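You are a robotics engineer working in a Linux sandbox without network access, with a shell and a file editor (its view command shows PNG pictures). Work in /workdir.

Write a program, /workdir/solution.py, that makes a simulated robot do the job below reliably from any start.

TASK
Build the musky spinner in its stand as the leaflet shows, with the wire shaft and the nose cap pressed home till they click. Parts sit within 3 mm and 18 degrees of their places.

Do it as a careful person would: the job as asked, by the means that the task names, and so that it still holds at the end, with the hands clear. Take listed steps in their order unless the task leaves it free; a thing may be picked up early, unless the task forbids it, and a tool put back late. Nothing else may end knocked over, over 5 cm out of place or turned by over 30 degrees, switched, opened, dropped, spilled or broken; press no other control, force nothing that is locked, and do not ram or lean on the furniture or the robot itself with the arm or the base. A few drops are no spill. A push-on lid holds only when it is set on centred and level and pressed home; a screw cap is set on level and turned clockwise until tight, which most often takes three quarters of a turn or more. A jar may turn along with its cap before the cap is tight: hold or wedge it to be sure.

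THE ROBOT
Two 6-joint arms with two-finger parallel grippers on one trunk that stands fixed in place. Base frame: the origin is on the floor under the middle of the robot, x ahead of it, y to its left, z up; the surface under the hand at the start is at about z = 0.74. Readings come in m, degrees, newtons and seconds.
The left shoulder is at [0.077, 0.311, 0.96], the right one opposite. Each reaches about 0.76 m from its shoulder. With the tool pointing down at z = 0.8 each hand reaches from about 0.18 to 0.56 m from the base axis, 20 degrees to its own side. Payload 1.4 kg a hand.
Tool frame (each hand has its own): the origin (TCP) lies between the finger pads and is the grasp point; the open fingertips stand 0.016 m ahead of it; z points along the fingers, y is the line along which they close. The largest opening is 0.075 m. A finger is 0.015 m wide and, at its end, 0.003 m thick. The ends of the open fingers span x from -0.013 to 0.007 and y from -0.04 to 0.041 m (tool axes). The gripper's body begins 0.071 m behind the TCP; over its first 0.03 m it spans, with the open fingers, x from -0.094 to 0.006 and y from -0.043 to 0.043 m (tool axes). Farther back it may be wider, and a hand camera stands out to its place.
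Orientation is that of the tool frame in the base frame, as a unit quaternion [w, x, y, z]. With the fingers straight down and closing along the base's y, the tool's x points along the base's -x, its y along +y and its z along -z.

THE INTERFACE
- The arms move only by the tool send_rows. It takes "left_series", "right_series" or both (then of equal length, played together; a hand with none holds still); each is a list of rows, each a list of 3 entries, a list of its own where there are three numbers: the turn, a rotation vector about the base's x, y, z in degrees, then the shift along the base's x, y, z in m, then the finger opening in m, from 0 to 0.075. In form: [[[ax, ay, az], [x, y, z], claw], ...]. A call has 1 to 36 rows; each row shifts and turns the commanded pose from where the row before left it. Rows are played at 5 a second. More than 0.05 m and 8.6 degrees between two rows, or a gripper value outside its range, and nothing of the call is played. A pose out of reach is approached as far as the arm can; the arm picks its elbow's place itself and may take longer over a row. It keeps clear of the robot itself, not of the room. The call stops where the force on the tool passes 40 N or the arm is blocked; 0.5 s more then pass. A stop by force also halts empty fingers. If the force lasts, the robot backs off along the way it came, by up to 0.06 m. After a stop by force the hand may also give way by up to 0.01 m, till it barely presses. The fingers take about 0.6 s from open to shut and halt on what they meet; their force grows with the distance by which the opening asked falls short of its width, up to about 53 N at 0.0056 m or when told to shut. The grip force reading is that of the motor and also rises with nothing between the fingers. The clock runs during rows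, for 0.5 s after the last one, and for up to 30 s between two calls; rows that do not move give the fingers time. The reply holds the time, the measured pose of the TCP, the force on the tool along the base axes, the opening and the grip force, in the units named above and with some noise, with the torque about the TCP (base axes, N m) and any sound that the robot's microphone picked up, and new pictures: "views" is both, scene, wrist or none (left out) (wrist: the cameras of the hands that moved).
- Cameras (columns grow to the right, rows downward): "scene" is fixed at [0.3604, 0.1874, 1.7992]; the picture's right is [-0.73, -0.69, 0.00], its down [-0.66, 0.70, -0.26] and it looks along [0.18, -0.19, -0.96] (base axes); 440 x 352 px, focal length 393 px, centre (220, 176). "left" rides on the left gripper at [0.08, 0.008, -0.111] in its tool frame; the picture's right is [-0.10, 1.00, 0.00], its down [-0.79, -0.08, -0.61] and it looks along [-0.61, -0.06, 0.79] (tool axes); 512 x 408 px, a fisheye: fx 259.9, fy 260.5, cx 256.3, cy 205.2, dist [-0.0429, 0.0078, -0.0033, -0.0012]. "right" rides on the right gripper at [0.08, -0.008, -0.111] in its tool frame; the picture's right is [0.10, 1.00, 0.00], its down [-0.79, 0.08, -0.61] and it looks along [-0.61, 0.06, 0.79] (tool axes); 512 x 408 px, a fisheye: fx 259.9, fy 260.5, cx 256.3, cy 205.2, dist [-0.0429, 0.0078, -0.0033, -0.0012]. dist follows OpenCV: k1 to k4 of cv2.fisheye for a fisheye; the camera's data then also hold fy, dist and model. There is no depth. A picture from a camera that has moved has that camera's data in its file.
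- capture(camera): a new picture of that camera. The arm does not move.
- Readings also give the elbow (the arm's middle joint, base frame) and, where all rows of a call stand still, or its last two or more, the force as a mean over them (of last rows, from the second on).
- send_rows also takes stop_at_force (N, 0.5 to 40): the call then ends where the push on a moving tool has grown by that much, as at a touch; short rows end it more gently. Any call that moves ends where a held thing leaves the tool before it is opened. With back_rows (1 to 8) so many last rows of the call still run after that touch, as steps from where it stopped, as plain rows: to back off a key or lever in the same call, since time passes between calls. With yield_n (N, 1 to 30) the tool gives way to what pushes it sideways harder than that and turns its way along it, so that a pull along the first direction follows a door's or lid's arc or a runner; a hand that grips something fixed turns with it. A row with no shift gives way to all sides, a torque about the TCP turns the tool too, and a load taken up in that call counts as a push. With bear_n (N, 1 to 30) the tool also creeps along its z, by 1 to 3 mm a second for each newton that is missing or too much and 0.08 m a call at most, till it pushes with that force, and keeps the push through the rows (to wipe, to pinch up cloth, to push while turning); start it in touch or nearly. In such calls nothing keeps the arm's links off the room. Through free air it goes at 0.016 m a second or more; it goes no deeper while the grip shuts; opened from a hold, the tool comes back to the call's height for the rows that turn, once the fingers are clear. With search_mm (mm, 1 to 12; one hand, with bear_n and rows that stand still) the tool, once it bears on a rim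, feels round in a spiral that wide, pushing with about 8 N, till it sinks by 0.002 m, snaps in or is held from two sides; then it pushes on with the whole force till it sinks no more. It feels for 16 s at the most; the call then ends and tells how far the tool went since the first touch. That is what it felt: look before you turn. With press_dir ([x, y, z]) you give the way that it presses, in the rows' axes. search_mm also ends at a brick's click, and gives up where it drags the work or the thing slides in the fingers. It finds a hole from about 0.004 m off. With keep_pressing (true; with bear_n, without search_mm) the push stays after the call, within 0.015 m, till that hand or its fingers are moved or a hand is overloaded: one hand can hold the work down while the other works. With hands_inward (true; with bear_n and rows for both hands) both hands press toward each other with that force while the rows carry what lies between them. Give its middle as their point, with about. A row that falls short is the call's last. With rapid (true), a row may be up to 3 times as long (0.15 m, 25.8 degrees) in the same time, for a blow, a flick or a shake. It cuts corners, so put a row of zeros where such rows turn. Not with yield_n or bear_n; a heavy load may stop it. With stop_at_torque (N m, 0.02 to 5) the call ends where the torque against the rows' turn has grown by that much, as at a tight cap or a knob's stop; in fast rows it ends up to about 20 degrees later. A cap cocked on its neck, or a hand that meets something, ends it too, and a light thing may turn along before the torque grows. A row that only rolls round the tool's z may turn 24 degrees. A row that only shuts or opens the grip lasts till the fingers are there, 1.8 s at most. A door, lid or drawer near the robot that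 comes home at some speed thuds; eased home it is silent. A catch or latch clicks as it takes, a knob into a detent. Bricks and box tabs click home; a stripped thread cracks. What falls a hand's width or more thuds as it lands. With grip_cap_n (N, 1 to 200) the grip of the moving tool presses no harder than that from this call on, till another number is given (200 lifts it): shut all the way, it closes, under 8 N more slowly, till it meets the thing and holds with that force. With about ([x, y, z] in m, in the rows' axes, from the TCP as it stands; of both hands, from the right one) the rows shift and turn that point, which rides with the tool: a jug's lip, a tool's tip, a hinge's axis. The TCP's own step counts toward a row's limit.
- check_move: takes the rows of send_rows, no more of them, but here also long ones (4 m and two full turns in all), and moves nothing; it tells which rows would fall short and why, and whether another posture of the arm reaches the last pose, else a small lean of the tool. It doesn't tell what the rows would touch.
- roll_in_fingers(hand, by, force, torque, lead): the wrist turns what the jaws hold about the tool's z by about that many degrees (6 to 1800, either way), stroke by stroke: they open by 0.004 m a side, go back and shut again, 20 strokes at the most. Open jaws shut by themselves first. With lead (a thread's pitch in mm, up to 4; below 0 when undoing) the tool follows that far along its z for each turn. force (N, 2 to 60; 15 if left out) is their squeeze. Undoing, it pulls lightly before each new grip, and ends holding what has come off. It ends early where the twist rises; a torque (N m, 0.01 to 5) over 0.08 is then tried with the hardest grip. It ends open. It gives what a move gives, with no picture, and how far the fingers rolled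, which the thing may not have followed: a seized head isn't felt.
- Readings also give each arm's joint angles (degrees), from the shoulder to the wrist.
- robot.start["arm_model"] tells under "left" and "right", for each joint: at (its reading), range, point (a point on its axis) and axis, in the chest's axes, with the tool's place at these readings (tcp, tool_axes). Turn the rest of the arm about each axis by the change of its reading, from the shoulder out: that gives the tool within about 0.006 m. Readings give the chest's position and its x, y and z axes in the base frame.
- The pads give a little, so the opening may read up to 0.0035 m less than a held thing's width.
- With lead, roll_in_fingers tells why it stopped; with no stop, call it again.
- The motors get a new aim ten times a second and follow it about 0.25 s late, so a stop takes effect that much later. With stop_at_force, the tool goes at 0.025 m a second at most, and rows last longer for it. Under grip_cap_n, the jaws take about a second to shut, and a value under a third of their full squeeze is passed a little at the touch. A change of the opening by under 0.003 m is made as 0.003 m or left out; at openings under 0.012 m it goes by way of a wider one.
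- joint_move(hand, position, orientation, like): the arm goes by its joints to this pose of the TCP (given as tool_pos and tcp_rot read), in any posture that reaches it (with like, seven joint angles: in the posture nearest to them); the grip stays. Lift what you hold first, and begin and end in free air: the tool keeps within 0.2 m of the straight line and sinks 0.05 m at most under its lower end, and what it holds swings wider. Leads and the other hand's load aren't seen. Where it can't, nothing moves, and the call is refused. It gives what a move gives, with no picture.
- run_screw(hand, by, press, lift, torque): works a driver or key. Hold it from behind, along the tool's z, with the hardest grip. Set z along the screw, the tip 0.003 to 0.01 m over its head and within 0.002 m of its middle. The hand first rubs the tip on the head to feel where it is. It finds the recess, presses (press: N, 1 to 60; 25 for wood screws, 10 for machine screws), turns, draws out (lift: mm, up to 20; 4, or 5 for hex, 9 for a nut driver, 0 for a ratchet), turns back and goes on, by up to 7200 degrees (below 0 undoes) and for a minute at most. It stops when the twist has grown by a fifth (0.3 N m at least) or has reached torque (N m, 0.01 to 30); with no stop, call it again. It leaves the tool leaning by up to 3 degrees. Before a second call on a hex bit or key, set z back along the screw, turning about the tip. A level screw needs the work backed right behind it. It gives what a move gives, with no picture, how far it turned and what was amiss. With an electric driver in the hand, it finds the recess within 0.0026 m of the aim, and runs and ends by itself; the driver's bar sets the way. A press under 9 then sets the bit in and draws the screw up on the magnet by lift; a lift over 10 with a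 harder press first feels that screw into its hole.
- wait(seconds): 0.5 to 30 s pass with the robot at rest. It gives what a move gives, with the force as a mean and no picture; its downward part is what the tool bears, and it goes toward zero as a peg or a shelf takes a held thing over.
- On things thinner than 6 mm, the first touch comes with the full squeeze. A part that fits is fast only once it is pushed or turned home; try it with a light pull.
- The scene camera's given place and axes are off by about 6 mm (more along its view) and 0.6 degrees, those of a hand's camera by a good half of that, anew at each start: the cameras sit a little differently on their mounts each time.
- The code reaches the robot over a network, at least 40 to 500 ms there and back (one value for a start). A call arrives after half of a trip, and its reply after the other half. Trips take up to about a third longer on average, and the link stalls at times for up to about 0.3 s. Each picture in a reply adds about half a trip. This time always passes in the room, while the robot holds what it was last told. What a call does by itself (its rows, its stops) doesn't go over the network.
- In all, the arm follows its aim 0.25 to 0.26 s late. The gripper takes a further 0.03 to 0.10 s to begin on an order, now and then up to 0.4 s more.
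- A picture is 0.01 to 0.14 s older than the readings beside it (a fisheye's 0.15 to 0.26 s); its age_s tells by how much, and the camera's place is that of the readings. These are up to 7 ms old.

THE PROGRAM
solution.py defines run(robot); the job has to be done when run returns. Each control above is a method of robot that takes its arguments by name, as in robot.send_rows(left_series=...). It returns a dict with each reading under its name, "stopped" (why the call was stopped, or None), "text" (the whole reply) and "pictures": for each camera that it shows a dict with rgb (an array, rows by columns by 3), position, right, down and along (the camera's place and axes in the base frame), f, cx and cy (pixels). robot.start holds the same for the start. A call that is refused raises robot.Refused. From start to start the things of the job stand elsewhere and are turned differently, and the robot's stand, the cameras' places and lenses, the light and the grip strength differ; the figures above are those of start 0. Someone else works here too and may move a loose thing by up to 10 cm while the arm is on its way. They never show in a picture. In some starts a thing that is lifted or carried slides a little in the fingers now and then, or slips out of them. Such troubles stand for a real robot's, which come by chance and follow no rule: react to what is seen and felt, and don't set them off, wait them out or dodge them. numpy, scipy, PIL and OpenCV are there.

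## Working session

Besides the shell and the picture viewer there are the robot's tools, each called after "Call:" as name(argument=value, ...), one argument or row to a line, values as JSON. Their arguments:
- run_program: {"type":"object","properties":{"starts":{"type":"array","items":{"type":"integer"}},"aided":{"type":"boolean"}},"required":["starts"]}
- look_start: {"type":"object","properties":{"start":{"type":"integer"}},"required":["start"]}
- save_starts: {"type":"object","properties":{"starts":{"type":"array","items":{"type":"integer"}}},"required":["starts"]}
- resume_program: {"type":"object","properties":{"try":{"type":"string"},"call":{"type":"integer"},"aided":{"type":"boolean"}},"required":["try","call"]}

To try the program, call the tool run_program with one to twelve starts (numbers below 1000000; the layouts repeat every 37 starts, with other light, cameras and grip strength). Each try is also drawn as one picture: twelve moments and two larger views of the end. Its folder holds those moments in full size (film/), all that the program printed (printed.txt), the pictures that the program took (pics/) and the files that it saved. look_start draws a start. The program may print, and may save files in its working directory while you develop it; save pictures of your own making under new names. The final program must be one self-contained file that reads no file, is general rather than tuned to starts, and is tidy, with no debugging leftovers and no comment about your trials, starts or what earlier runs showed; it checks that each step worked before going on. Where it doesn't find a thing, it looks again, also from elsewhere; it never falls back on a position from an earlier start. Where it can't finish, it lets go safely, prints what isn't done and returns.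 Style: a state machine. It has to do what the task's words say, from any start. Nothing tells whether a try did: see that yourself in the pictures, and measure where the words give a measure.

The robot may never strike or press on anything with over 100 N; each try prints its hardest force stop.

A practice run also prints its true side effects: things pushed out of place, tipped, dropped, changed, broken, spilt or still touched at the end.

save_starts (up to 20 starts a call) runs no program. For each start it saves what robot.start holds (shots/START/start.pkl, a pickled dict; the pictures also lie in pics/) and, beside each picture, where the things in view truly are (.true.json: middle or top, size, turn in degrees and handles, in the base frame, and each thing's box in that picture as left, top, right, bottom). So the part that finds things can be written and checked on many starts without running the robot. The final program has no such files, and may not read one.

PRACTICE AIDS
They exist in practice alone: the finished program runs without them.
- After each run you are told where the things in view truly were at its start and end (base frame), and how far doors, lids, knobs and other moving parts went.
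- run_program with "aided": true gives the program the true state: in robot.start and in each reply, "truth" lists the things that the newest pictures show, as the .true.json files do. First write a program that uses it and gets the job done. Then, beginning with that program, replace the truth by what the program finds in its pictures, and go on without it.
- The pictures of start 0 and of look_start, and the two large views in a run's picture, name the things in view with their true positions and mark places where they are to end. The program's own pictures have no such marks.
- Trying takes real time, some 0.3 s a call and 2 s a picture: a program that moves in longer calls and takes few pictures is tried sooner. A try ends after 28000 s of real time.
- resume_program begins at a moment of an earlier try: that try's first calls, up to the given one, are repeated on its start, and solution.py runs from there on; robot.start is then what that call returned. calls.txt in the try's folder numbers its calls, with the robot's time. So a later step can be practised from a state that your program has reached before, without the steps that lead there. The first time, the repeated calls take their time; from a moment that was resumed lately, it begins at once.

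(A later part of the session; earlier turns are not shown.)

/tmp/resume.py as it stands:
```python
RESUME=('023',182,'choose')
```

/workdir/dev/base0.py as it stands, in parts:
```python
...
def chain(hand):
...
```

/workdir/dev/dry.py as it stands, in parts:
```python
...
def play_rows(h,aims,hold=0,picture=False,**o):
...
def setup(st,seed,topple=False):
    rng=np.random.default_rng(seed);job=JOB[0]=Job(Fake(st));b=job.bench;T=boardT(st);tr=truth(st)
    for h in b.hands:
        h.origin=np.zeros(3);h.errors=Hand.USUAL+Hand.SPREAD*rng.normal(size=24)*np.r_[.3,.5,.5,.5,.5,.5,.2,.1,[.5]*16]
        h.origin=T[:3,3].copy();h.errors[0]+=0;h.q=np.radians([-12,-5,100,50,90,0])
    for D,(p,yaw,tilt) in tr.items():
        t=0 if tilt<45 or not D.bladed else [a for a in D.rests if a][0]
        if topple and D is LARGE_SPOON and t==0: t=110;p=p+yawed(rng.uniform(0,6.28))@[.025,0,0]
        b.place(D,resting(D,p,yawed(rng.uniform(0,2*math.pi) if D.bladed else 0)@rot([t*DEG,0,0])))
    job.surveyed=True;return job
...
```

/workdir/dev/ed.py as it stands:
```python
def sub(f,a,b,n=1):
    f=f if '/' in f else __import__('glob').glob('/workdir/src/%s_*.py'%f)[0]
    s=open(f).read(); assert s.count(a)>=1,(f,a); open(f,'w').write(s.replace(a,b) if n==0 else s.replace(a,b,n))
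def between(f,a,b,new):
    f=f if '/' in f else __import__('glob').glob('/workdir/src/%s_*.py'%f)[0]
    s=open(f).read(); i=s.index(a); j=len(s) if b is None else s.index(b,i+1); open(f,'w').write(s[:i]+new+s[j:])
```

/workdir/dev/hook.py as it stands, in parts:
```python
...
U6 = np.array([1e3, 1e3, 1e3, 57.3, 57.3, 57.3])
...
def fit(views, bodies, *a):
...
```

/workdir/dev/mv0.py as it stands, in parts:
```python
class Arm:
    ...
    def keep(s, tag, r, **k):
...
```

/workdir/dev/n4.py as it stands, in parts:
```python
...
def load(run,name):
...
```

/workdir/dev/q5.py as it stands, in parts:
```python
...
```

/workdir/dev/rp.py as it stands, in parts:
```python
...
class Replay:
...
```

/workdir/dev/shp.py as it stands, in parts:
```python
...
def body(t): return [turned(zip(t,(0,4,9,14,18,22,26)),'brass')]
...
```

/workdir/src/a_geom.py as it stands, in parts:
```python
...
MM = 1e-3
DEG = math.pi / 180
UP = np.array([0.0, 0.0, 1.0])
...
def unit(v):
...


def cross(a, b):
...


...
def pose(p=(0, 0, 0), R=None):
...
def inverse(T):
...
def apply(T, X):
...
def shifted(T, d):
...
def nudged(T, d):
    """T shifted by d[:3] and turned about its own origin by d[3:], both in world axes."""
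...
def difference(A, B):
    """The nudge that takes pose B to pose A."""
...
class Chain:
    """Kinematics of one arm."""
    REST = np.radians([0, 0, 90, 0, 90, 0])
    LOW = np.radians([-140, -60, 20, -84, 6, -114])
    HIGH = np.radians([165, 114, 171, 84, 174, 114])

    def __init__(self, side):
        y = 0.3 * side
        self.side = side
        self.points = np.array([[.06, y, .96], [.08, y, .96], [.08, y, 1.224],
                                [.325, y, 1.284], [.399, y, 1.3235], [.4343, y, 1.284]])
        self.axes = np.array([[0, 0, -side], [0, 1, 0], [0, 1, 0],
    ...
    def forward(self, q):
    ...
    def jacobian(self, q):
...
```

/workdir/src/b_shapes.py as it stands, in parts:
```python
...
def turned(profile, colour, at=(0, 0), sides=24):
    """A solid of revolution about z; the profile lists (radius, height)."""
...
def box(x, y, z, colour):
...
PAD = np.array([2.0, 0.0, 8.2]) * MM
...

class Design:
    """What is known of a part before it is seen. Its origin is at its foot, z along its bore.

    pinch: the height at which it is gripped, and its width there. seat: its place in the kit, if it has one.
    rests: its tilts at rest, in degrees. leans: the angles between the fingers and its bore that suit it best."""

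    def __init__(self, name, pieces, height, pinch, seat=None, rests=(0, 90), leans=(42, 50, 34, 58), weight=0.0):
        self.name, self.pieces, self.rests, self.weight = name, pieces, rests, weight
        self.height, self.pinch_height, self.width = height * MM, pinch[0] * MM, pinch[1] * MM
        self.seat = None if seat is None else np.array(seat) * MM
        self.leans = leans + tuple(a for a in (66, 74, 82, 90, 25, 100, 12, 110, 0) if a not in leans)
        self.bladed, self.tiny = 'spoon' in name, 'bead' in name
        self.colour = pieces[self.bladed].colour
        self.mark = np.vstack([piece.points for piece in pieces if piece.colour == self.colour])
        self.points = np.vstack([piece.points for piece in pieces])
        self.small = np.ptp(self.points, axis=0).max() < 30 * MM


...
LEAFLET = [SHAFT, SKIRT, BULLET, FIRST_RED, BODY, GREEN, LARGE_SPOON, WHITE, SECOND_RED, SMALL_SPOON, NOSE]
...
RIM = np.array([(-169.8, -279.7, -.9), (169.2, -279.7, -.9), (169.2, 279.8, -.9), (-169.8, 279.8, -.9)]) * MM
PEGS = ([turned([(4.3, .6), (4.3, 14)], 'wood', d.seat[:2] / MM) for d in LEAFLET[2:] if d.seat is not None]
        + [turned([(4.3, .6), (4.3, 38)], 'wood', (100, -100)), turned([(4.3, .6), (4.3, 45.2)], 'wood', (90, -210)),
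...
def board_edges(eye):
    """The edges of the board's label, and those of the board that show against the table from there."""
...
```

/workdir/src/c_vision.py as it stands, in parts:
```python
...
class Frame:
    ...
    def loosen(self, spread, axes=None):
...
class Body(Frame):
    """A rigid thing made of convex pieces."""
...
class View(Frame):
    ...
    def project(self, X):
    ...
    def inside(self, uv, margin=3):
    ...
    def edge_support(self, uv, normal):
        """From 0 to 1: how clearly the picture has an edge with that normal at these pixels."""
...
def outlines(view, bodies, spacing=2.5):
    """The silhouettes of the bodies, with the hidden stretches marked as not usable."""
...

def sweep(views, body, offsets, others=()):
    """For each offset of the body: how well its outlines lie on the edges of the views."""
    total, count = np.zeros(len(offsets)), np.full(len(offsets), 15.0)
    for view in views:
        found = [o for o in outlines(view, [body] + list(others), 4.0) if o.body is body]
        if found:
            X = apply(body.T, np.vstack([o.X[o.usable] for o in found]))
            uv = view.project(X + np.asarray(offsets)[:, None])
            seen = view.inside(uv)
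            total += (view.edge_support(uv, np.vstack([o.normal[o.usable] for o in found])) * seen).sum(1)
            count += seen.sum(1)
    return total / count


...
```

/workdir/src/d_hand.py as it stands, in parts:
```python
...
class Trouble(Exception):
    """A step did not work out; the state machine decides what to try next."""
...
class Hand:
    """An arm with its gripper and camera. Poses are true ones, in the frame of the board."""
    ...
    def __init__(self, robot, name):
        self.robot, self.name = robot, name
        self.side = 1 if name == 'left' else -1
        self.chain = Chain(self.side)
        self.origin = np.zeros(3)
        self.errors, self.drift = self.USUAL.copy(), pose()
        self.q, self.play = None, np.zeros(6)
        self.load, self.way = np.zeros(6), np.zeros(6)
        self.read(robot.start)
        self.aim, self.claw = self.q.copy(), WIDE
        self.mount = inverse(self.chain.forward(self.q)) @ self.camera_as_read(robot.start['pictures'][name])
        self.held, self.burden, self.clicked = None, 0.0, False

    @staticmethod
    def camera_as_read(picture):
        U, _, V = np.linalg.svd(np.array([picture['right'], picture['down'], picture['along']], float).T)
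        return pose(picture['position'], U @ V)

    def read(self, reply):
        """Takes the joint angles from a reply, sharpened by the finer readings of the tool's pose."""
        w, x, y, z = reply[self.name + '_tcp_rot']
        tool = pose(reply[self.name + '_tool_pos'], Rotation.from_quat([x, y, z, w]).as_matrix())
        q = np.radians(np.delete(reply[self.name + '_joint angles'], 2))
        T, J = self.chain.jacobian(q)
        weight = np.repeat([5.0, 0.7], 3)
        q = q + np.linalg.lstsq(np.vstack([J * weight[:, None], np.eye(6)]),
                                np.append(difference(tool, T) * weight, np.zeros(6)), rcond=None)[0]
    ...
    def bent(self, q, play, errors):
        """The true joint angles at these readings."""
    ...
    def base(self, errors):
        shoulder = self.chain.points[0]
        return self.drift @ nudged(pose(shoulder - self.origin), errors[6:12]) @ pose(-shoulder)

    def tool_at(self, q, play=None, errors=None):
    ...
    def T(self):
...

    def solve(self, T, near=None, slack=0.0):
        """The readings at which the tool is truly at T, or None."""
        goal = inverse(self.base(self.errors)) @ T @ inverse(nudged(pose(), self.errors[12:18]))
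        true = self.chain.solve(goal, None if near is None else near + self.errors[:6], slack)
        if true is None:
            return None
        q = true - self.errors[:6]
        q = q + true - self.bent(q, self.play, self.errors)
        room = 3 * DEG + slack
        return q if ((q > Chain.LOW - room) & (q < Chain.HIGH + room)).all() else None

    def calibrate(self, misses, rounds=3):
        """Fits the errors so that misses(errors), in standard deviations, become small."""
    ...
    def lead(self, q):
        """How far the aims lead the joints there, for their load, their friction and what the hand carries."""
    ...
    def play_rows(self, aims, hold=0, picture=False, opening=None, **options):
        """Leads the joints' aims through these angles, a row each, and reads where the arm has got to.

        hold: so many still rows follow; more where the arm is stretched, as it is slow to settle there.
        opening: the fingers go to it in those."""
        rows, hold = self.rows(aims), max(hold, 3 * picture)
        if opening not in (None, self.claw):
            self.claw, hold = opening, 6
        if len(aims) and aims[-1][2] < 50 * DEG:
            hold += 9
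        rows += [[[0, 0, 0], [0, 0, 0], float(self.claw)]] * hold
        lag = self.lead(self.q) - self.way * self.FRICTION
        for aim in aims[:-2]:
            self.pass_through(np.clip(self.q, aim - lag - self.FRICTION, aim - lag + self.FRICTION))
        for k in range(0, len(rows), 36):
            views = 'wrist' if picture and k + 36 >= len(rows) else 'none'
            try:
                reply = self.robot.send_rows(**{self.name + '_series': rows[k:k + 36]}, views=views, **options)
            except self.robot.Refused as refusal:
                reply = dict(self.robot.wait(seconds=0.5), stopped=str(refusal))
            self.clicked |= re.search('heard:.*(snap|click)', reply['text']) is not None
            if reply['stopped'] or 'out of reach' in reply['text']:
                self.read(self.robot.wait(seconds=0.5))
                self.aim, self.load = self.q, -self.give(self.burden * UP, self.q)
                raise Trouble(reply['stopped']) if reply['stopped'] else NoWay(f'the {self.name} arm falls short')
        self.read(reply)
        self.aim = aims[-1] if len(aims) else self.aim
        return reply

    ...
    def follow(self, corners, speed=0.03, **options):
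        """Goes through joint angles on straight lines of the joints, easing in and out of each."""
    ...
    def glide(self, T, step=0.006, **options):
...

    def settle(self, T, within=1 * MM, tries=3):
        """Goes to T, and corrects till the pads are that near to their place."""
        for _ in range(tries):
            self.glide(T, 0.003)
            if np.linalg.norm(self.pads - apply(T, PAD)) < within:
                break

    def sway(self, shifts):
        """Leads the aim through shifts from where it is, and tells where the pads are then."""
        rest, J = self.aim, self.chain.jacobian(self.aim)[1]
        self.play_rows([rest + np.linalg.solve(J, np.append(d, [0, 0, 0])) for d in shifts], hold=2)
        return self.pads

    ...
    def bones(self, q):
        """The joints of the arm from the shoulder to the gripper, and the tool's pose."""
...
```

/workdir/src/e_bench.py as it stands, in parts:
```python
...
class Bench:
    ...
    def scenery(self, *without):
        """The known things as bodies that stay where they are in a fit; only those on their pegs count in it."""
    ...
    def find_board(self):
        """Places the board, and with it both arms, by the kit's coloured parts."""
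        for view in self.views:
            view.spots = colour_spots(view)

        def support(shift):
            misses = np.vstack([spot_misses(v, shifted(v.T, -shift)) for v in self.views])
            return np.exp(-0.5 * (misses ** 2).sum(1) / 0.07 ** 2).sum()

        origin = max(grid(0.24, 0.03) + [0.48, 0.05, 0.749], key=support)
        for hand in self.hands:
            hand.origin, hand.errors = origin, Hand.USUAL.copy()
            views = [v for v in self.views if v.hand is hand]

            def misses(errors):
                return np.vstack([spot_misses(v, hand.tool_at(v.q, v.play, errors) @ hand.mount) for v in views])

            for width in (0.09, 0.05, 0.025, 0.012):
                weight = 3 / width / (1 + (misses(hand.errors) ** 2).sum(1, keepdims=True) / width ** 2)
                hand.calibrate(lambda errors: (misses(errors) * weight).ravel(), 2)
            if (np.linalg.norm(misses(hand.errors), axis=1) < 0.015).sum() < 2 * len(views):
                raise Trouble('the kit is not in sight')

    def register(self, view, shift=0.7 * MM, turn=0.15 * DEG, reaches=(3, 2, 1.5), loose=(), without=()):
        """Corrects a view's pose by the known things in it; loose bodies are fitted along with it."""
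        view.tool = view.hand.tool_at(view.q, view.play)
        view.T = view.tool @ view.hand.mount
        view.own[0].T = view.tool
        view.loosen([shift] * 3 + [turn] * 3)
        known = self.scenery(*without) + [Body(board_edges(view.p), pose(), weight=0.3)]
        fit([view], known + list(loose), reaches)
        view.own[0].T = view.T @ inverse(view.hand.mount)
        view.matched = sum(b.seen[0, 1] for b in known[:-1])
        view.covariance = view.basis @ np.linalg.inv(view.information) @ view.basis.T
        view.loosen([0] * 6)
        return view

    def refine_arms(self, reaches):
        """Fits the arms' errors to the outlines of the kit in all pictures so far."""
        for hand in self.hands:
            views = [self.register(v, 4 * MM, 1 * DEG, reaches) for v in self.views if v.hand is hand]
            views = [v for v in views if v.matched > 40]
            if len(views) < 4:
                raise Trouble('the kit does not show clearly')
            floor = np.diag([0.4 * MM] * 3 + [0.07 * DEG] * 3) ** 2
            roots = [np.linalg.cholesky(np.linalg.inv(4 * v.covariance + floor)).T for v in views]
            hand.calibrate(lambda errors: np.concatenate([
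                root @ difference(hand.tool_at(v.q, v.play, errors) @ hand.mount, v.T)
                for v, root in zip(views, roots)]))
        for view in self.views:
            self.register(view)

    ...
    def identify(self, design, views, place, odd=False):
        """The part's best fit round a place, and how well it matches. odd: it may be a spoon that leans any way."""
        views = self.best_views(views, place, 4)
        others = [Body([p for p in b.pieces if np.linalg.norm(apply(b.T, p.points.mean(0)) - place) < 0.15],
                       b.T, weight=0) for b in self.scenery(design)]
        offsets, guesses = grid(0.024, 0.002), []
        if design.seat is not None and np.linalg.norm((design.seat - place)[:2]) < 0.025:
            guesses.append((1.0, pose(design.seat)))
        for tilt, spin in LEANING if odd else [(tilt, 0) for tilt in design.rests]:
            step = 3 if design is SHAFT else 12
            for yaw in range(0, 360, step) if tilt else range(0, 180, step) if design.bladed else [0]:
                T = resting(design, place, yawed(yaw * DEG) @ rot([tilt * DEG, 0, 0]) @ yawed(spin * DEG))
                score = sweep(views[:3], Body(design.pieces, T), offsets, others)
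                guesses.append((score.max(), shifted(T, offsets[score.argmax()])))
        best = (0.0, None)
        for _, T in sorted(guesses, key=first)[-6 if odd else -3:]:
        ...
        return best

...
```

```bash
cd /workdir/dev && cat > q12.py <<'E'
from rp import *
R=Replay('029_start13')
floor=np.diag([0.4*MM]*3+[0.07*DEG]*3)**2
def refit(h,D,e0):
    h.errors=e0.copy();roots=[np.linalg.cholesky(np.linalg.inv(4*d['cov']+floor)).T for d in D]
    h.calibrate(lambda e:np.concatenate([r@difference(h.tool_at(d['q'],d['play'],e)@h.mount,d['T']) for d,r in zip(D,roots)]),3)
def res(h,D): return np.array([difference(d['T'],h.tool_at(d['q'],d['play'])@h.mount)*U6 for d in D])
if __name__=='__main__':
  for run in (13,10,12,15,14,9):
    D0,H=pickle.load(open(f'/tmp/views_029_start{run}.pkl','rb'))
    for k,name in enumerate(('left','right')):
        h=Hand(R,name);h.errors,h.origin,h.mount=H[k];D=[d for d in D0 if d['h']==name];J3=np.degrees([d['q'][2] for d in D])
        def line(tag):
            r=np.linalg.norm(res(h,D)[:,:3],axis=1);print(run,name[0],tag,len(D),'med %.1f 90%% %.1f max %.1f'%tuple(np.percentile(r,[50,90,100])),'J3<50: %.1f'%(r[J3<50].mean() if (J3<50).any() else 0),np.degrees(h.errors[:6]),h.errors[6:9]*1e3,np.degrees(h.errors[9:11]),np.degrees(h.errors[18:21]))
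        line('old');refit(h,D,h.errors);line('all')
E
python q12.py
```

```text
13 l old 84 med 1.5 90% 8.8 max 14.7 J3<50: 7.4 [ 0.91  0.14  0.04  5.35 -0.69 -2.25] [46.41 15.75 -4.31] [ 0.5  -0.64] [0.05 0.05 0.29]
13 l all 84 med 1.8 90% 7.5 max 12.9 J3<50: 6.2 [ 0.89 -0.38 -0.24  5.93 -0.69 -2.3 ] [45.44 15.82 -7.49] [ 0.35 -0.6 ] [0.08 0.02 0.46]
13 r old 43 med 0.9 90% 1.9 max 2.4 J3<50: 0.6 [-1.82  0.31  0.72  0.62 -2.32  2.16] [19.   13.44 -0.83] [-0.27 -1.17] [0.04 0.05 0.23]
13 r all 43 med 0.8 90% 1.4 max 2.2 J3<50: 0.3 [-1.85  0.35  0.25  1.16 -2.33  2.1 ] [19.11 13.87 -2.49] [-0.28 -1.22] [0.04 0.04 0.24]
10 l old 63 med 0.9 90% 1.8 max 5.0 J3<50: 0.9 [ 0.48 -0.04  0.37  0.65 -0.59  0.21] [ 5.84 23.32 -0.97] [ 0.08 -0.64] [0.04 0.05 0.25]
10 l all 63 med 0.8 90% 1.6 max 5.0 J3<50: 0.7 [ 0.51 -0.19  0.37  0.81 -0.6   0.26] [ 5.75 24.08 -2.66] [ 0.06 -0.68] [0.05 0.01 0.38]
10 r old 43 med 1.5 90% 7.1 max 9.4 J3<50: 1.4 [-0.84  0.18  0.4   3.06 -0.04 -1.39] [ 8.23 24.76 -0.78] [ 0.06 -0.64] [0.04 0.05 0.23]
10 r all 43 med 1.5 90% 6.5 max 8.6 J3<50: 1.2 [-0.86  0.22  0.07  3.38 -0.14 -1.43] [ 7.87 24.03 -3.15] [ 0.02 -0.69] [0.04 0.03 0.33]
12 l old 59 med 0.7 90% 2.0 max 2.8 J3<50: 1.1 [ 2.35  0.06  0.04 -0.28 -0.18 -1.3 ] [-1.84 27.71 -0.9 ] [-0.04 -0.76] [0.05 0.05 0.24]
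12 l all 59 med 0.7 90% 1.7 max 2.9 J3<50: 1.0 [ 2.36 -0.15  0.04 -0.23 -0.14 -1.29] [-1.88 27.92 -2.24] [-0.02 -0.73] [0.06 0.03 0.42]
12 r old 51 med 1.4 90% 2.1 max 4.2 J3<50: 1.0 [-2.45  0.11 -0.21  0.55 -0.09  1.07] [-24.58  27.94  -0.56] [-0.03 -0.46] [0.04 0.05 0.28]
12 r all 51 med 0.9 90% 1.8 max 4.9 J3<50: 0.6 [-2.47 -0.37 -0.34  1.04 -0.24  1.04] [-23.69  28.1   -3.09] [-0.15 -0.33] [0.06 0.03 0.31]
15 l old 62 med 1.1 90% 2.0 max 4.9 J3<50: 1.4 [-1.29  0.31  0.03  0.1  -0.78 -5.45] [-1.32 15.43 -0.34] [ 0.07 -0.82] [0.04 0.05 0.27]
15 l all 62 med 0.9 90% 2.1 max 5.1 J3<50: 0.9 [-1.39  0.24 -0.08  0.3  -0.8  -5.51] [-1.42 15.03 -2.15] [ 0.09 -0.82] [0.05 0.02 0.35]
15 r old 53 med 1.1 90% 2.4 max 6.0 J3<50: 2.2 [ 1.3   0.56  0.16  3.15 -0.05 -2.2 ] [23.65 18.28 -1.71] [-0.07 -0.98] [0.04 0.05 0.25]
15 r all 53 med 1.3 90% 2.1 max 6.4 J3<50: 1.9 [ 1.29  0.82 -0.44  3.57 -0.07 -2.2 ] [22.58 17.57 -3.18] [ 0.01 -1.09] [0.04 0.04 0.32]
14 l old 69 med 0.9 90% 1.6 max 3.8 J3<50: 1.8 [2.79 0.66 0.5  2.47 1.09 0.18] [37.03 26.01 -2.12] [ 0.1  -1.41] [0.05 0.05 0.27]
14 l all 69 med 0.8 90% 1.5 max 4.0 J3<50: 2.1 [2.83 0.38 0.63 2.49 1.16 0.21] [37.45 26.1  -2.75] [ 0.06 -1.41] [0.06 0.03 0.46]
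14 r old 56 med 1.1 90% 1.5 max 1.9 J3<50: 0.7 [-2.1   0.41  0.23  0.3   1.31 -0.78] [ 1.61 30.06 -1.06] [-0.06 -1.04] [0.04 0.05 0.29]
14 r all 56 med 1.0 90% 1.5 max 2.4 J3<50: 0.7 [-2.09  0.44  0.04  0.62  1.32 -0.82] [ 1.76 29.98 -1.7 ] [-0.05 -1.04] [0.05 0.03 0.31]
9 l old 46 med 0.9 90% 1.8 max 2.7 J3<50: 1.4 [1.71 0.88 0.67 2.06 1.43 4.48] [20.78 -1.   -1.73] [-0.11 -1.66] [0.04 0.05 0.25]
9 l all 46 med 0.9 90% 1.6 max 2.4 J3<50: 1.2 [1.75 0.81 0.82 2.02 1.45 4.51] [20.7  -0.4  -1.89] [-0.16 -1.67] [0.05 0.02 0.38]
9 r old 57 med 1.3 90% 1.7 max 3.0 J3<50: 1.7 [-2.37  0.39  0.11 -1.82 -3.15 -0.83] [-15.05  -3.91  -1.13] [-0.03 -1.01] [0.04 0.05 0.22]
9 r all 57 med 1.1 90% 1.5 max 2.4 J3<50: 1.6 [-2.46  0.35  0.28 -1.87 -3.22 -0.91] [-14.96  -3.3    0.43] [-0.12 -1.01] [0.04 0.03 0.27]
```

```bash
cd /workdir/dev && cat > q13.py <<'E'
from q12 import *
S0=Hand.SPREAD.copy()
for run,k in ((13,0),(10,1),(15,1)):
    D0,H=pickle.load(open(f'/tmp/views_029_start{run}.pkl','rb'));name=('left','right')[k]
    h=Hand(R,name);h.errors,h.origin,h.mount=H[k];D=[d for d in D0 if d['h']==name];J3=np.degrees([d['q'][2] for d in D])
    r=res(h,D);seen=[]
    for d,x in sorted(zip(D,r),key=lambda t:t[0]['q'][2]):
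        if np.linalg.norm(x[:3])>2.6 and all(np.abs(d['q']-s).max()>.06 for s in seen):
            seen.append(d['q']);T=h.tool_at(d['q']);u=unit((T[:3,3]-h.shoulder)*[1,1,0]);A=np.array([u,cross(UP,u),UP])
            print(d['n'],np.degrees(d['q']).round(),'m %d/%d'%tuple(d['m'][::-1]),A@x[:3],A@x[3:])
    Hand.SPREAD=S0*8;refit(h,D,h.errors);refit(h,D,h.errors);Hand.SPREAD=S0
    r=np.linalg.norm(res(h,D)[:,:3],axis=1);print(run,'loose med %.1f 90%% %.1f max %.1f'%tuple(np.percentile(r,[50,90,100])),np.degrees(h.errors[:6]),h.errors[6:9]*1e3,np.degrees(h.errors[9:11]),h.errors[12:15]*1e3,np.degrees(h.errors[15:]))
E
python q13.py
```

```text
62 [15. 55. 30. 51. 90.  0.] m 109/129 [-10.94   1.38  -3.4 ] [-0.16  0.85  0.1 ]
42 [ 15.  55.  31.  72.  53. -97.] m 217/307 [0.1 2.9 3.8] [ 0.53  0.22 -0.54]
412 [  9.  69.  36.  73.  53. -97.] m 260/383 [-11.07  -1.96  -1.2 ] [-0.07 -0.52  0.14]
39 [ 15.  53.  36.  73.  53. -97.] m 273/321 [-9.16 -2.45 -3.83] [-0.2  -0.12  0.07]
275 [ 45.  67.  42.  23. 118.  -1.] m 204/215 [-3.25  2.51 -0.55] [-0.37 -0.04 -0.34]
54 [ 5. 49. 42. 77. 80. 50.] m 307/355 [-3.58  1.   -1.74] [ 0.01  0.3  -0.11]
21 [-12.  57.  43.  77.  68. -95.] m 304/383 [-3.97 -0.24 -2.2 ] [-0.23  0.04  0.17]
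432 [ 4. 67. 46. 73. 80. 50.] m 262/285 [-4.12 -0.73  0.07] [ 0.11  0.04 -0.14]
308 [  8.  68.  46.  73. 106. -50.] m 435/517 [-4.95  0.85 -0.87] [-0.4  -0.33 -0.09]
51 [ 5. 48. 47. 75. 80. 50.] m 332/368 [-2.17  0.98 -1.55] [ 0.03  0.43 -0.11]
299 [13. 61. 50. 63. 91. 48.] m 238/290 [-3.23  0.44 -0.55] [ 0.16  0.1  -0.01]
317 [  7.  64.  52.  69. 107. -50.] m 418/492 [-2.96  0.39 -2.08] [-0.38 -0.23 -0.06]
6 [ 13.  -1. 101.  78.  90.  -3.] m 247/273 [ 0.21  0.81 -2.6 ] [-0.05 -0.49 -0.01]
46 [ 27.  21. 115.  13.  80. -17.] m 363/403 [-1.45 -0.28 -2.76] [-0.13  0.42  0.03]
13 loose med 1.9 90% 7.3 max 12.6 [ 0.89 -0.63 -0.14  6.03 -0.71 -2.31] [45.66 15.84 -8.36] [ 0.36 -0.58] [-1.31  0.11 -0.18] [-0.33 -0.11  0.    0.09 -0.01  0.53 -0.15 -0.06 -0.01]
29 [37. 42. 80. 16. 90.  2.] m 244/300 [-2.36  2.78  0.08] [-0.55 -0.21 -0.42]
27 [21. 36. 83. 35. 90.  2.] m 273/327 [-1.46  1.63 -1.53] [-0.31 -0.47 -0.16]
401 [47. 11. 92. 23. 87. -1.] m 129/206 [-8.    0.04 -1.47] [-0.67 -0.11 -0.21]
13 [31.  7. 92. 78. 90. 15.] m 231/295 [ 0.85  6.87 -2.81] [-1.07 -0.11 -0.17]
137 [46.  3. 99. 13. 86.  1.] m 63/100 [-3.84  1.06 -3.96] [-1.18 -0.45  0.87]
10 loose med 1.6 90% 6.3 max 8.4 [-0.87  0.16  0.09  3.43 -0.14 -1.44] [ 7.84 23.98 -3.68] [ 0.02 -0.69] [-0.94  0.47 -0.23] [-0.02  0.1  -0.02  0.04  0.03  0.34 -0.13 -0.04 -0.03]
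39 [ 37.  64.  34.  45.  69. -26.] m 282/343 [-3.01  0.33 -0.51] [-0.13 -0.02  0.04]
293 [ 13.  69.  34.  79.  52. -98.] m 231/319 [-3.67  2.01 -1.16] [-0.07 -0.38  0.15]
418 [35. 68. 35. 50. 90.  3.] m 310/346 [-2.64 -1.14  0.48] [-0.02  0.01 -0.2 ]
13 [31.  7. 92. 78. 91. 16.] m 176/202 [2.24 5.51 0.84] [-0.67  0.2  -0.22]
15 loose med 1.3 90% 2.1 max 6.5 [ 1.29  0.87 -0.44  3.57 -0.06 -2.2 ] [22.4  17.44 -3.19] [ 0.03 -1.13] [-0.78 -0.11  0.88] [-0.02  0.15 -0.    0.04  0.04  0.35 -0.14 -0.06 -0.02]
```

```bash
cd /workdir/dev && cat > q14.py <<'E'
from q12 import *
from scipy.optimize import least_squares
def model(h,d,e,dp,lam,w,it):
    q=h.bent(d['q'],d['play'],e);W=np.array([1,1,1,w,w,w]);goal=shifted(h.chain.forward(q),dp)
    for _ in range(it):
        T,J=h.chain.jacobian(q);J=J*W[:,None];q=q+J.T@np.linalg.solve(J@J.T+lam**2*np.eye(6),difference(goal,T)*W)
    return h.base(e)@pose(-dp)@h.chain.forward(q)@nudged(pose(),e[12:18])@h.mount
for run,k in ((13,0),(15,1),(9,1)):
    D0,H=pickle.load(open(f'/tmp/views_029_start{run}.pkl','rb'));name=('left','right')[k]
    h=Hand(R,name);h.errors,h.origin,h.mount=H[k];D=[d for d in D0 if d['h']==name and d['m'][1]>.72*d['m'][0] and d['m'][0]>150];keep=[]
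    for d in D:
        if all(np.abs(d['q']-s['q']).max()>.05 for s in keep): keep.append(d)
    D=keep;J3=np.degrees([d['q'][2] for d in D]);roots=[np.linalg.cholesky(np.linalg.inv(4*d['cov']+floor)).T for d in D]
    for lam,w,it in ((1,1,0),(.003,1,1),(.02,1,1),(.02,1,3)):
        def f(x):
            e=Hand.USUAL+x[:24]*Hand.SPREAD
            return np.concatenate([r@difference(model(h,d,e,x[24:]*.015,lam,w,it),d['T']) for d,r in zip(D,roots)]+[x])
        s=least_squares(f,np.r_[(h.errors-Hand.USUAL)/Hand.SPREAD,.5,0,0],loss='soft_l1',max_nfev=12);x=s.x;e=Hand.USUAL+x[:24]*Hand.SPREAD
        r=np.array([np.linalg.norm(difference(model(h,d,e,x[24:]*.015,lam,w,it),d['T'])[:3]) for d in D])*1e3
        print(run,len(D),lam,w,it,'cost %.0f med %.1f max %.1f J3<50 %.1f'%(s.cost,np.median(r),r.max(),r[J3<50].mean()),'dp',x[24:]*15,np.degrees(e[:6]),e[6:9]*1e3,np.degrees(e[9:11]),flush=True)
E
timeout 550 python q14.py
```

```text
13 52 1 1 0 cost 196 med 1.4 max 13.6 J3<50 5.6 dp [-1.16 -1.26  5.42] [ 0.89 -0.16 -0.13  5.72 -0.78 -2.3 ] [44.64 14.43 -1.07] [ 0.41 -0.59]
13 52 0.003 1 1 cost 94 med 1.0 max 3.3 J3<50 1.7 dp [20.47 -2.17  3.4 ] [ 0.92 -0.24  0.23  5.43 -0.86 -2.27] [47.27 15.82 -5.6 ] [ 0.51 -0.43]
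13 52 0.02 1 1 cost 104 med 0.9 max 3.4 J3<50 1.8 dp [18.21 -2.49  9.99] [ 0.93 -0.31  0.3   5.49 -0.85 -2.26] [47.87 15.79 -6.2 ] [ 0.52 -0.4 ]
13 52 0.02 1 3 cost 113 med 1.0 max 3.5 J3<50 1.7 dp [26.12 -3.25 -5.63] [ 0.91 -0.29  0.2   5.48 -0.82 -2.27] [46.99 15.74 -5.68] [ 0.45 -0.53]
15 35 1 1 0 cost 65 med 1.1 max 6.7 J3<50 1.8 dp [-2.45 -2.05  4.24] [ 1.26  0.73 -0.5   3.7  -0.04 -2.25] [19.86 15.57 -0.16] [ 0.09 -1.14]
15 35 0.003 1 1 cost 45 med 0.8 max 6.4 J3<50 0.8 dp [12.61  1.39  0.09] [ 1.28  0.47 -0.12  3.52 -0.11 -2.23] [23.56 18.55 -4.06] [-0.01 -1.07]
15 35 0.02 1 1 cost 44 med 0.8 max 6.4 J3<50 0.8 dp [12.09 -0.36  0.49] [ 1.29  0.43 -0.09  3.53 -0.11 -2.22] [23.87 18.65 -4.22] [-0.03 -1.06]
15 35 0.02 1 3 cost 50 med 1.0 max 6.5 J3<50 1.0 dp [11.77  2.68  2.39] [ 1.26  0.58 -0.26  3.57 -0.07 -2.25] [22.98 18.   -3.96] [ 0.04 -1.1 ]
9 36 1 1 0 cost 45 med 0.8 max 2.4 J3<50 1.6 dp [ 1.77  0.4  -0.36] [-2.47  0.32  0.3  -1.84 -3.19 -0.94] [-13.21  -2.84   0.01] [-0.07 -1.03]
9 36 0.003 1 1 cost 44 med 0.7 max 2.4 J3<50 1.6 dp [5.38 1.07 5.41] [-2.45  0.28  0.38 -1.89 -3.21 -0.93] [-14.58  -3.08   0.51] [-0.1  -1.01]
9 36 0.02 1 1 cost 44 med 0.7 max 2.4 J3<50 1.6 dp [2.63 0.77 7.15] [-2.45  0.3   0.37 -1.9  -3.2  -0.93] [-14.54  -3.07   0.65] [-0.1 -1. ]
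9 36 0.02 1 3 cost 44 med 0.7 max 2.3 J3<50 1.5 dp [7.94 7.11 7.02] [-2.46  0.29  0.36 -1.9  -3.2  -0.94] [-14.7   -3.12   0.64] [-0.09 -1.01]
```

```bash
cd /workdir
cd dev && cat > _e.py <<'E'
from ed import *
# pegs with pins
between('b','PEGS = (','LABEL =','''

def peg(place, radius, height):
    """A wooden peg with a pin on top."""
    return [turned([(radius, .6), (radius, height)], 'wood', place),
            turned([(1, height), (1, height + 6.5)], None, place, sides=4)]


PEGS = sum((peg(d.seat[:2] / MM, 4.3, 14) for d in LEAFLET[2:] if d.seat is not None),
           peg((100, -100), 4.3, 34.5) + peg((90, -210), 4.3, 44) + peg((95, 222.3), 7.4, 7.5)
           + [box((73, 107), (108, 142), (0, 24.5), 'wood')])
''')
s=open('/workdir/src/b_shapes.py').read()
i=s.index('\n\ndef peg(');j=s.index('PEGS = sum');fn=s[i:j];s=s[:i]+s[j:]
s=s.replace('\n\nclass Design:',fn.rstrip('\n')+'\n\n\nclass Design:');open('/workdir/src/b_shapes.py','w').write(s)
sub('a','[-140, -60, 20, -84, 6, -114]','[-140, -60, 31, -84, 6, -114]')
# hand
sub('d','''        hold: so many still rows follow; more where the arm is stretched, as it is slow to settle there.
        opening: the fingers go to it in those."""''','''        hold: so many still rows follow. opening: the fingers go to it in those."""''')
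sub('d','''        if len(aims) and aims[-1][2] < 50 * DEG:
            hold += 9
''','')
sub('d','self.origin = np.zeros(3)','self.frame = pose()')
sub('d','self.drift @ nudged(pose(shoulder - self.origin), errors[6:12])','self.drift @ self.frame @ nudged(pose(shoulder), errors[6:12])')
sub('e','hand.origin, hand.errors = origin, Hand.USUAL.copy()','hand.frame, hand.errors = pose(-origin), Hand.USUAL.copy()')
between('d','    def settle(','    def sway(','''    def settle(self, T, within=1 * MM):
        """Goes to T, and corrects till the pads are that near to their place; it does not force its way."""
        miss = np.inf
        for _ in range(3):
            self.glide(T, 0.003)
            last, miss = miss, np.linalg.norm(self.pads - apply(T, PAD))
            if miss < within:
                break
            if miss > max(4 * MM, 0.8 * last):
                self.relax()
                raise Trouble(f'something is in the way of the {self.name} hand')

    def relax(self):
        """Takes the joints' aims back to where the joints are."""
        self.load, self.way = np.zeros(6), np.zeros(6)
        self.play_rows([self.q + self.lead(self.q)], hold=2)

''')
sub('d','''    def solve(self, T, near=None''','''    @staticmethod
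    def shortfall(q):
        """How much nearer the shoulder the tool may truly be than the readings tell; it grows with the stretch."""
        return 0.35 * MM / math.sin(max(q[2] - 14 * DEG, 18 * DEG) / 2) ** 2

    def solve(self, T, near=None''')
# registration
between('e','    def register(','    def refine_arms(','''    def landmarks(self, eye, *without):
        return self.scenery(*without) + [Body(board_edges(eye), pose(), weight=0.3)]

    def register(self, view, shift=0.7 * MM, turn=0.15 * DEG, reaches=(3, 2, 1.5), loose=(), without=()):
        """Corrects a view's pose by the known things in it; loose bodies are fitted along with it."""
        hand = view.hand
        view.tool = hand.tool_at(view.q, view.play)
        view.T = view.tool @ hand.mount
        view.own[0].T = view.tool
        known = self.landmarks(view.p, *without)
        if hand.shortfall(view.q) > 2 * MM:
            joints = hand.bones(view.q)[0]
            offsets = np.outer(np.arange(-2 * MM, 1.3 * hand.shortfall(view.q), MM), unit(joints[2] - joints[0]))
            view.T = shifted(view.T, -offsets[sweep([view], [b for b in known if b.weight], offsets).argmax()])
            view.own[0].T = view.T @ inverse(hand.mount)
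        view.loosen([shift] * 3 + [turn] * 3)
        fit([view], known + list(loose), reaches)
        view.own[0].T = view.T @ inverse(hand.mount)
        view.matched = sum(b.seen[0, 1] for b in known[:-1])
        view.covariance = view.basis @ np.linalg.inv(view.information) @ view.basis.T
        view.loosen([0] * 6)
        return view

''')
between('c','def sweep(','def support(','''def sweep(views, bodies, offsets, others=()):
    """For each offset of the bodies: how well their outlines lie on the edges of the views."""
    total, count = np.zeros(len(offsets)), np.full(len(offsets), 15.0)
    for view in views:
        found = [o for o in outlines(view, bodies + list(others), 4.0) if o.body in bodies]
        if found:
            uv = view.project(np.vstack([apply(o.body.T, o.X[o.usable]) for o in found]) + offsets[:, None])
            seen = view.inside(uv)
            total += (view.edge_support(uv, np.vstack([o.normal[o.usable] for o in found])) * seen).sum(1)
            count += seen.sum(1)
    return total / count


''')
sub('e','sweep(views[:3], Body(design.pieces, T), offsets, others)','sweep(views[:3], [Body(design.pieces, T)], offsets, others)')
E
python _e.py && cat >> hook.py <<'E'
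def _old(h, d):
    if 'frame' not in d: d['frame'] = pose(-d['origin'])
    h.__dict__.update(d)
Hand.__setstate__ = _old
E
sed -i 's/h.origin=np.zeros(3);//; s/h.origin=T\[:3,3\].copy()/h.frame=pose(-T[:3,3])/' dry.py; sed -n '/^def twin_spoon/,/^class Design/p' ../src/b_shapes.py | tail -12; grep -n -A4 '^PEGS' ../src/b_shapes.py; python q5.py | cut -c1-110 | grep age -v | head -0;  python q5.py | grep -E '^(411|412|414|432|434)' | cut -c1-110
```

```text
        pieces.append(Piece(np.vstack([middle + rim, middle + .7 * rim + .8 * normal,
                                       middle + .7 * rim - .8 * normal]), colour))
    return pieces


def peg(place, radius, height):
    """A wooden peg with a pin on top."""
    return [turned([(radius, .6), (radius, height)], 'wood', place),
            turned([(1, height), (1, height + 6.5)], None, place, sides=4)]


class Design:
163:PEGS = sum((peg(d.seat[:2] / MM, 4.3, 14) for d in LEAFLET[2:] if d.seat is not None),
164-           peg((100, -100), 4.3, 34.5) + peg((90, -210), 4.3, 44) + peg((95, 222.3), 7.4, 7.5)
165-           + [box((73, 107), (108, 142), (0, 24.5), 'wood')])
166-LABEL = np.array([(-165.4, -80.3, .2), (-150.7, -80.3, .2), (-150.7, 80.3, .2), (-165.4, 80.3, .2)]) * MM
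167-FIELD = np.array([(-185, -292, -9), (225, -292, -9), (225, 292, -9), (-185, 292, -9)]) * MM
411 l 31 3 960.7 [18. 52. 65. 34. 90.  4.] 143 [-0.45  0.54  0.66 -0.04  0.04 -0.02] wide 144 [-0.32  1.06  0.
412 l 32 12 968.0 [  9.  69.  36.  73.  53. -97.] 73 [-9.69  0.95 -1.72 -0.09 -0.1   0.02] wide 99 [-11.18   1
414 l 3 3 987.0 [14. 53. 66. 45. 98. 52.] 139 [-0.89  0.36  0.64  0.1   0.1   0.01] wide 139 [-1.03  0.71  0.9
432 l 13 12 1046.4 [ 4. 67. 46. 73. 80. 50.] 101 [-4.07  0.2   0.09  0.09  0.04 -0.12] wide 101 [-4.14  0.09  
434 l 35 3 1060.5 [ 26.  42.  59.  78. 112. 105.] 109 [-0.82  0.27 -0.26 -0.08 -0.02  0.08] wide 109 [-0.41  0
```

```bash
cd /workdir && wc -l src/*.py && cat build.sh go.sh lg.sh
```

```text
   167 src/a_geom.py
   184 src/b_shapes.py
   334 src/c_vision.py
   413 src/d_hand.py
   394 src/e_bench.py
   278 src/f_plan.py
   418 src/g_job.py
  2188 total
#!/bin/bash
# usage: build.sh [extra files]  -> solution.py
cd /workdir; cat src/[a-y]_*.py "$@" > solution.py; python -m py_compile solution.py
#!/bin/bash
# go.sh run call state [stop-expression]: build a resuming solution
echo "RESUME=('$1',$2,'$3')" > /tmp/resume.py
[ -n "$4" ] && echo "STOP=lambda job,state: $4" >> /tmp/resume.py
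./build.sh dev/hook.py /tmp/resume.py
#!/bin/bash
# lg.sh run : compact log
cut -c1-${2:-190} /workdir/runs/$1*/log.txt | sed 's/  */ /g' | grep -v '^ *[~^]*$'
```

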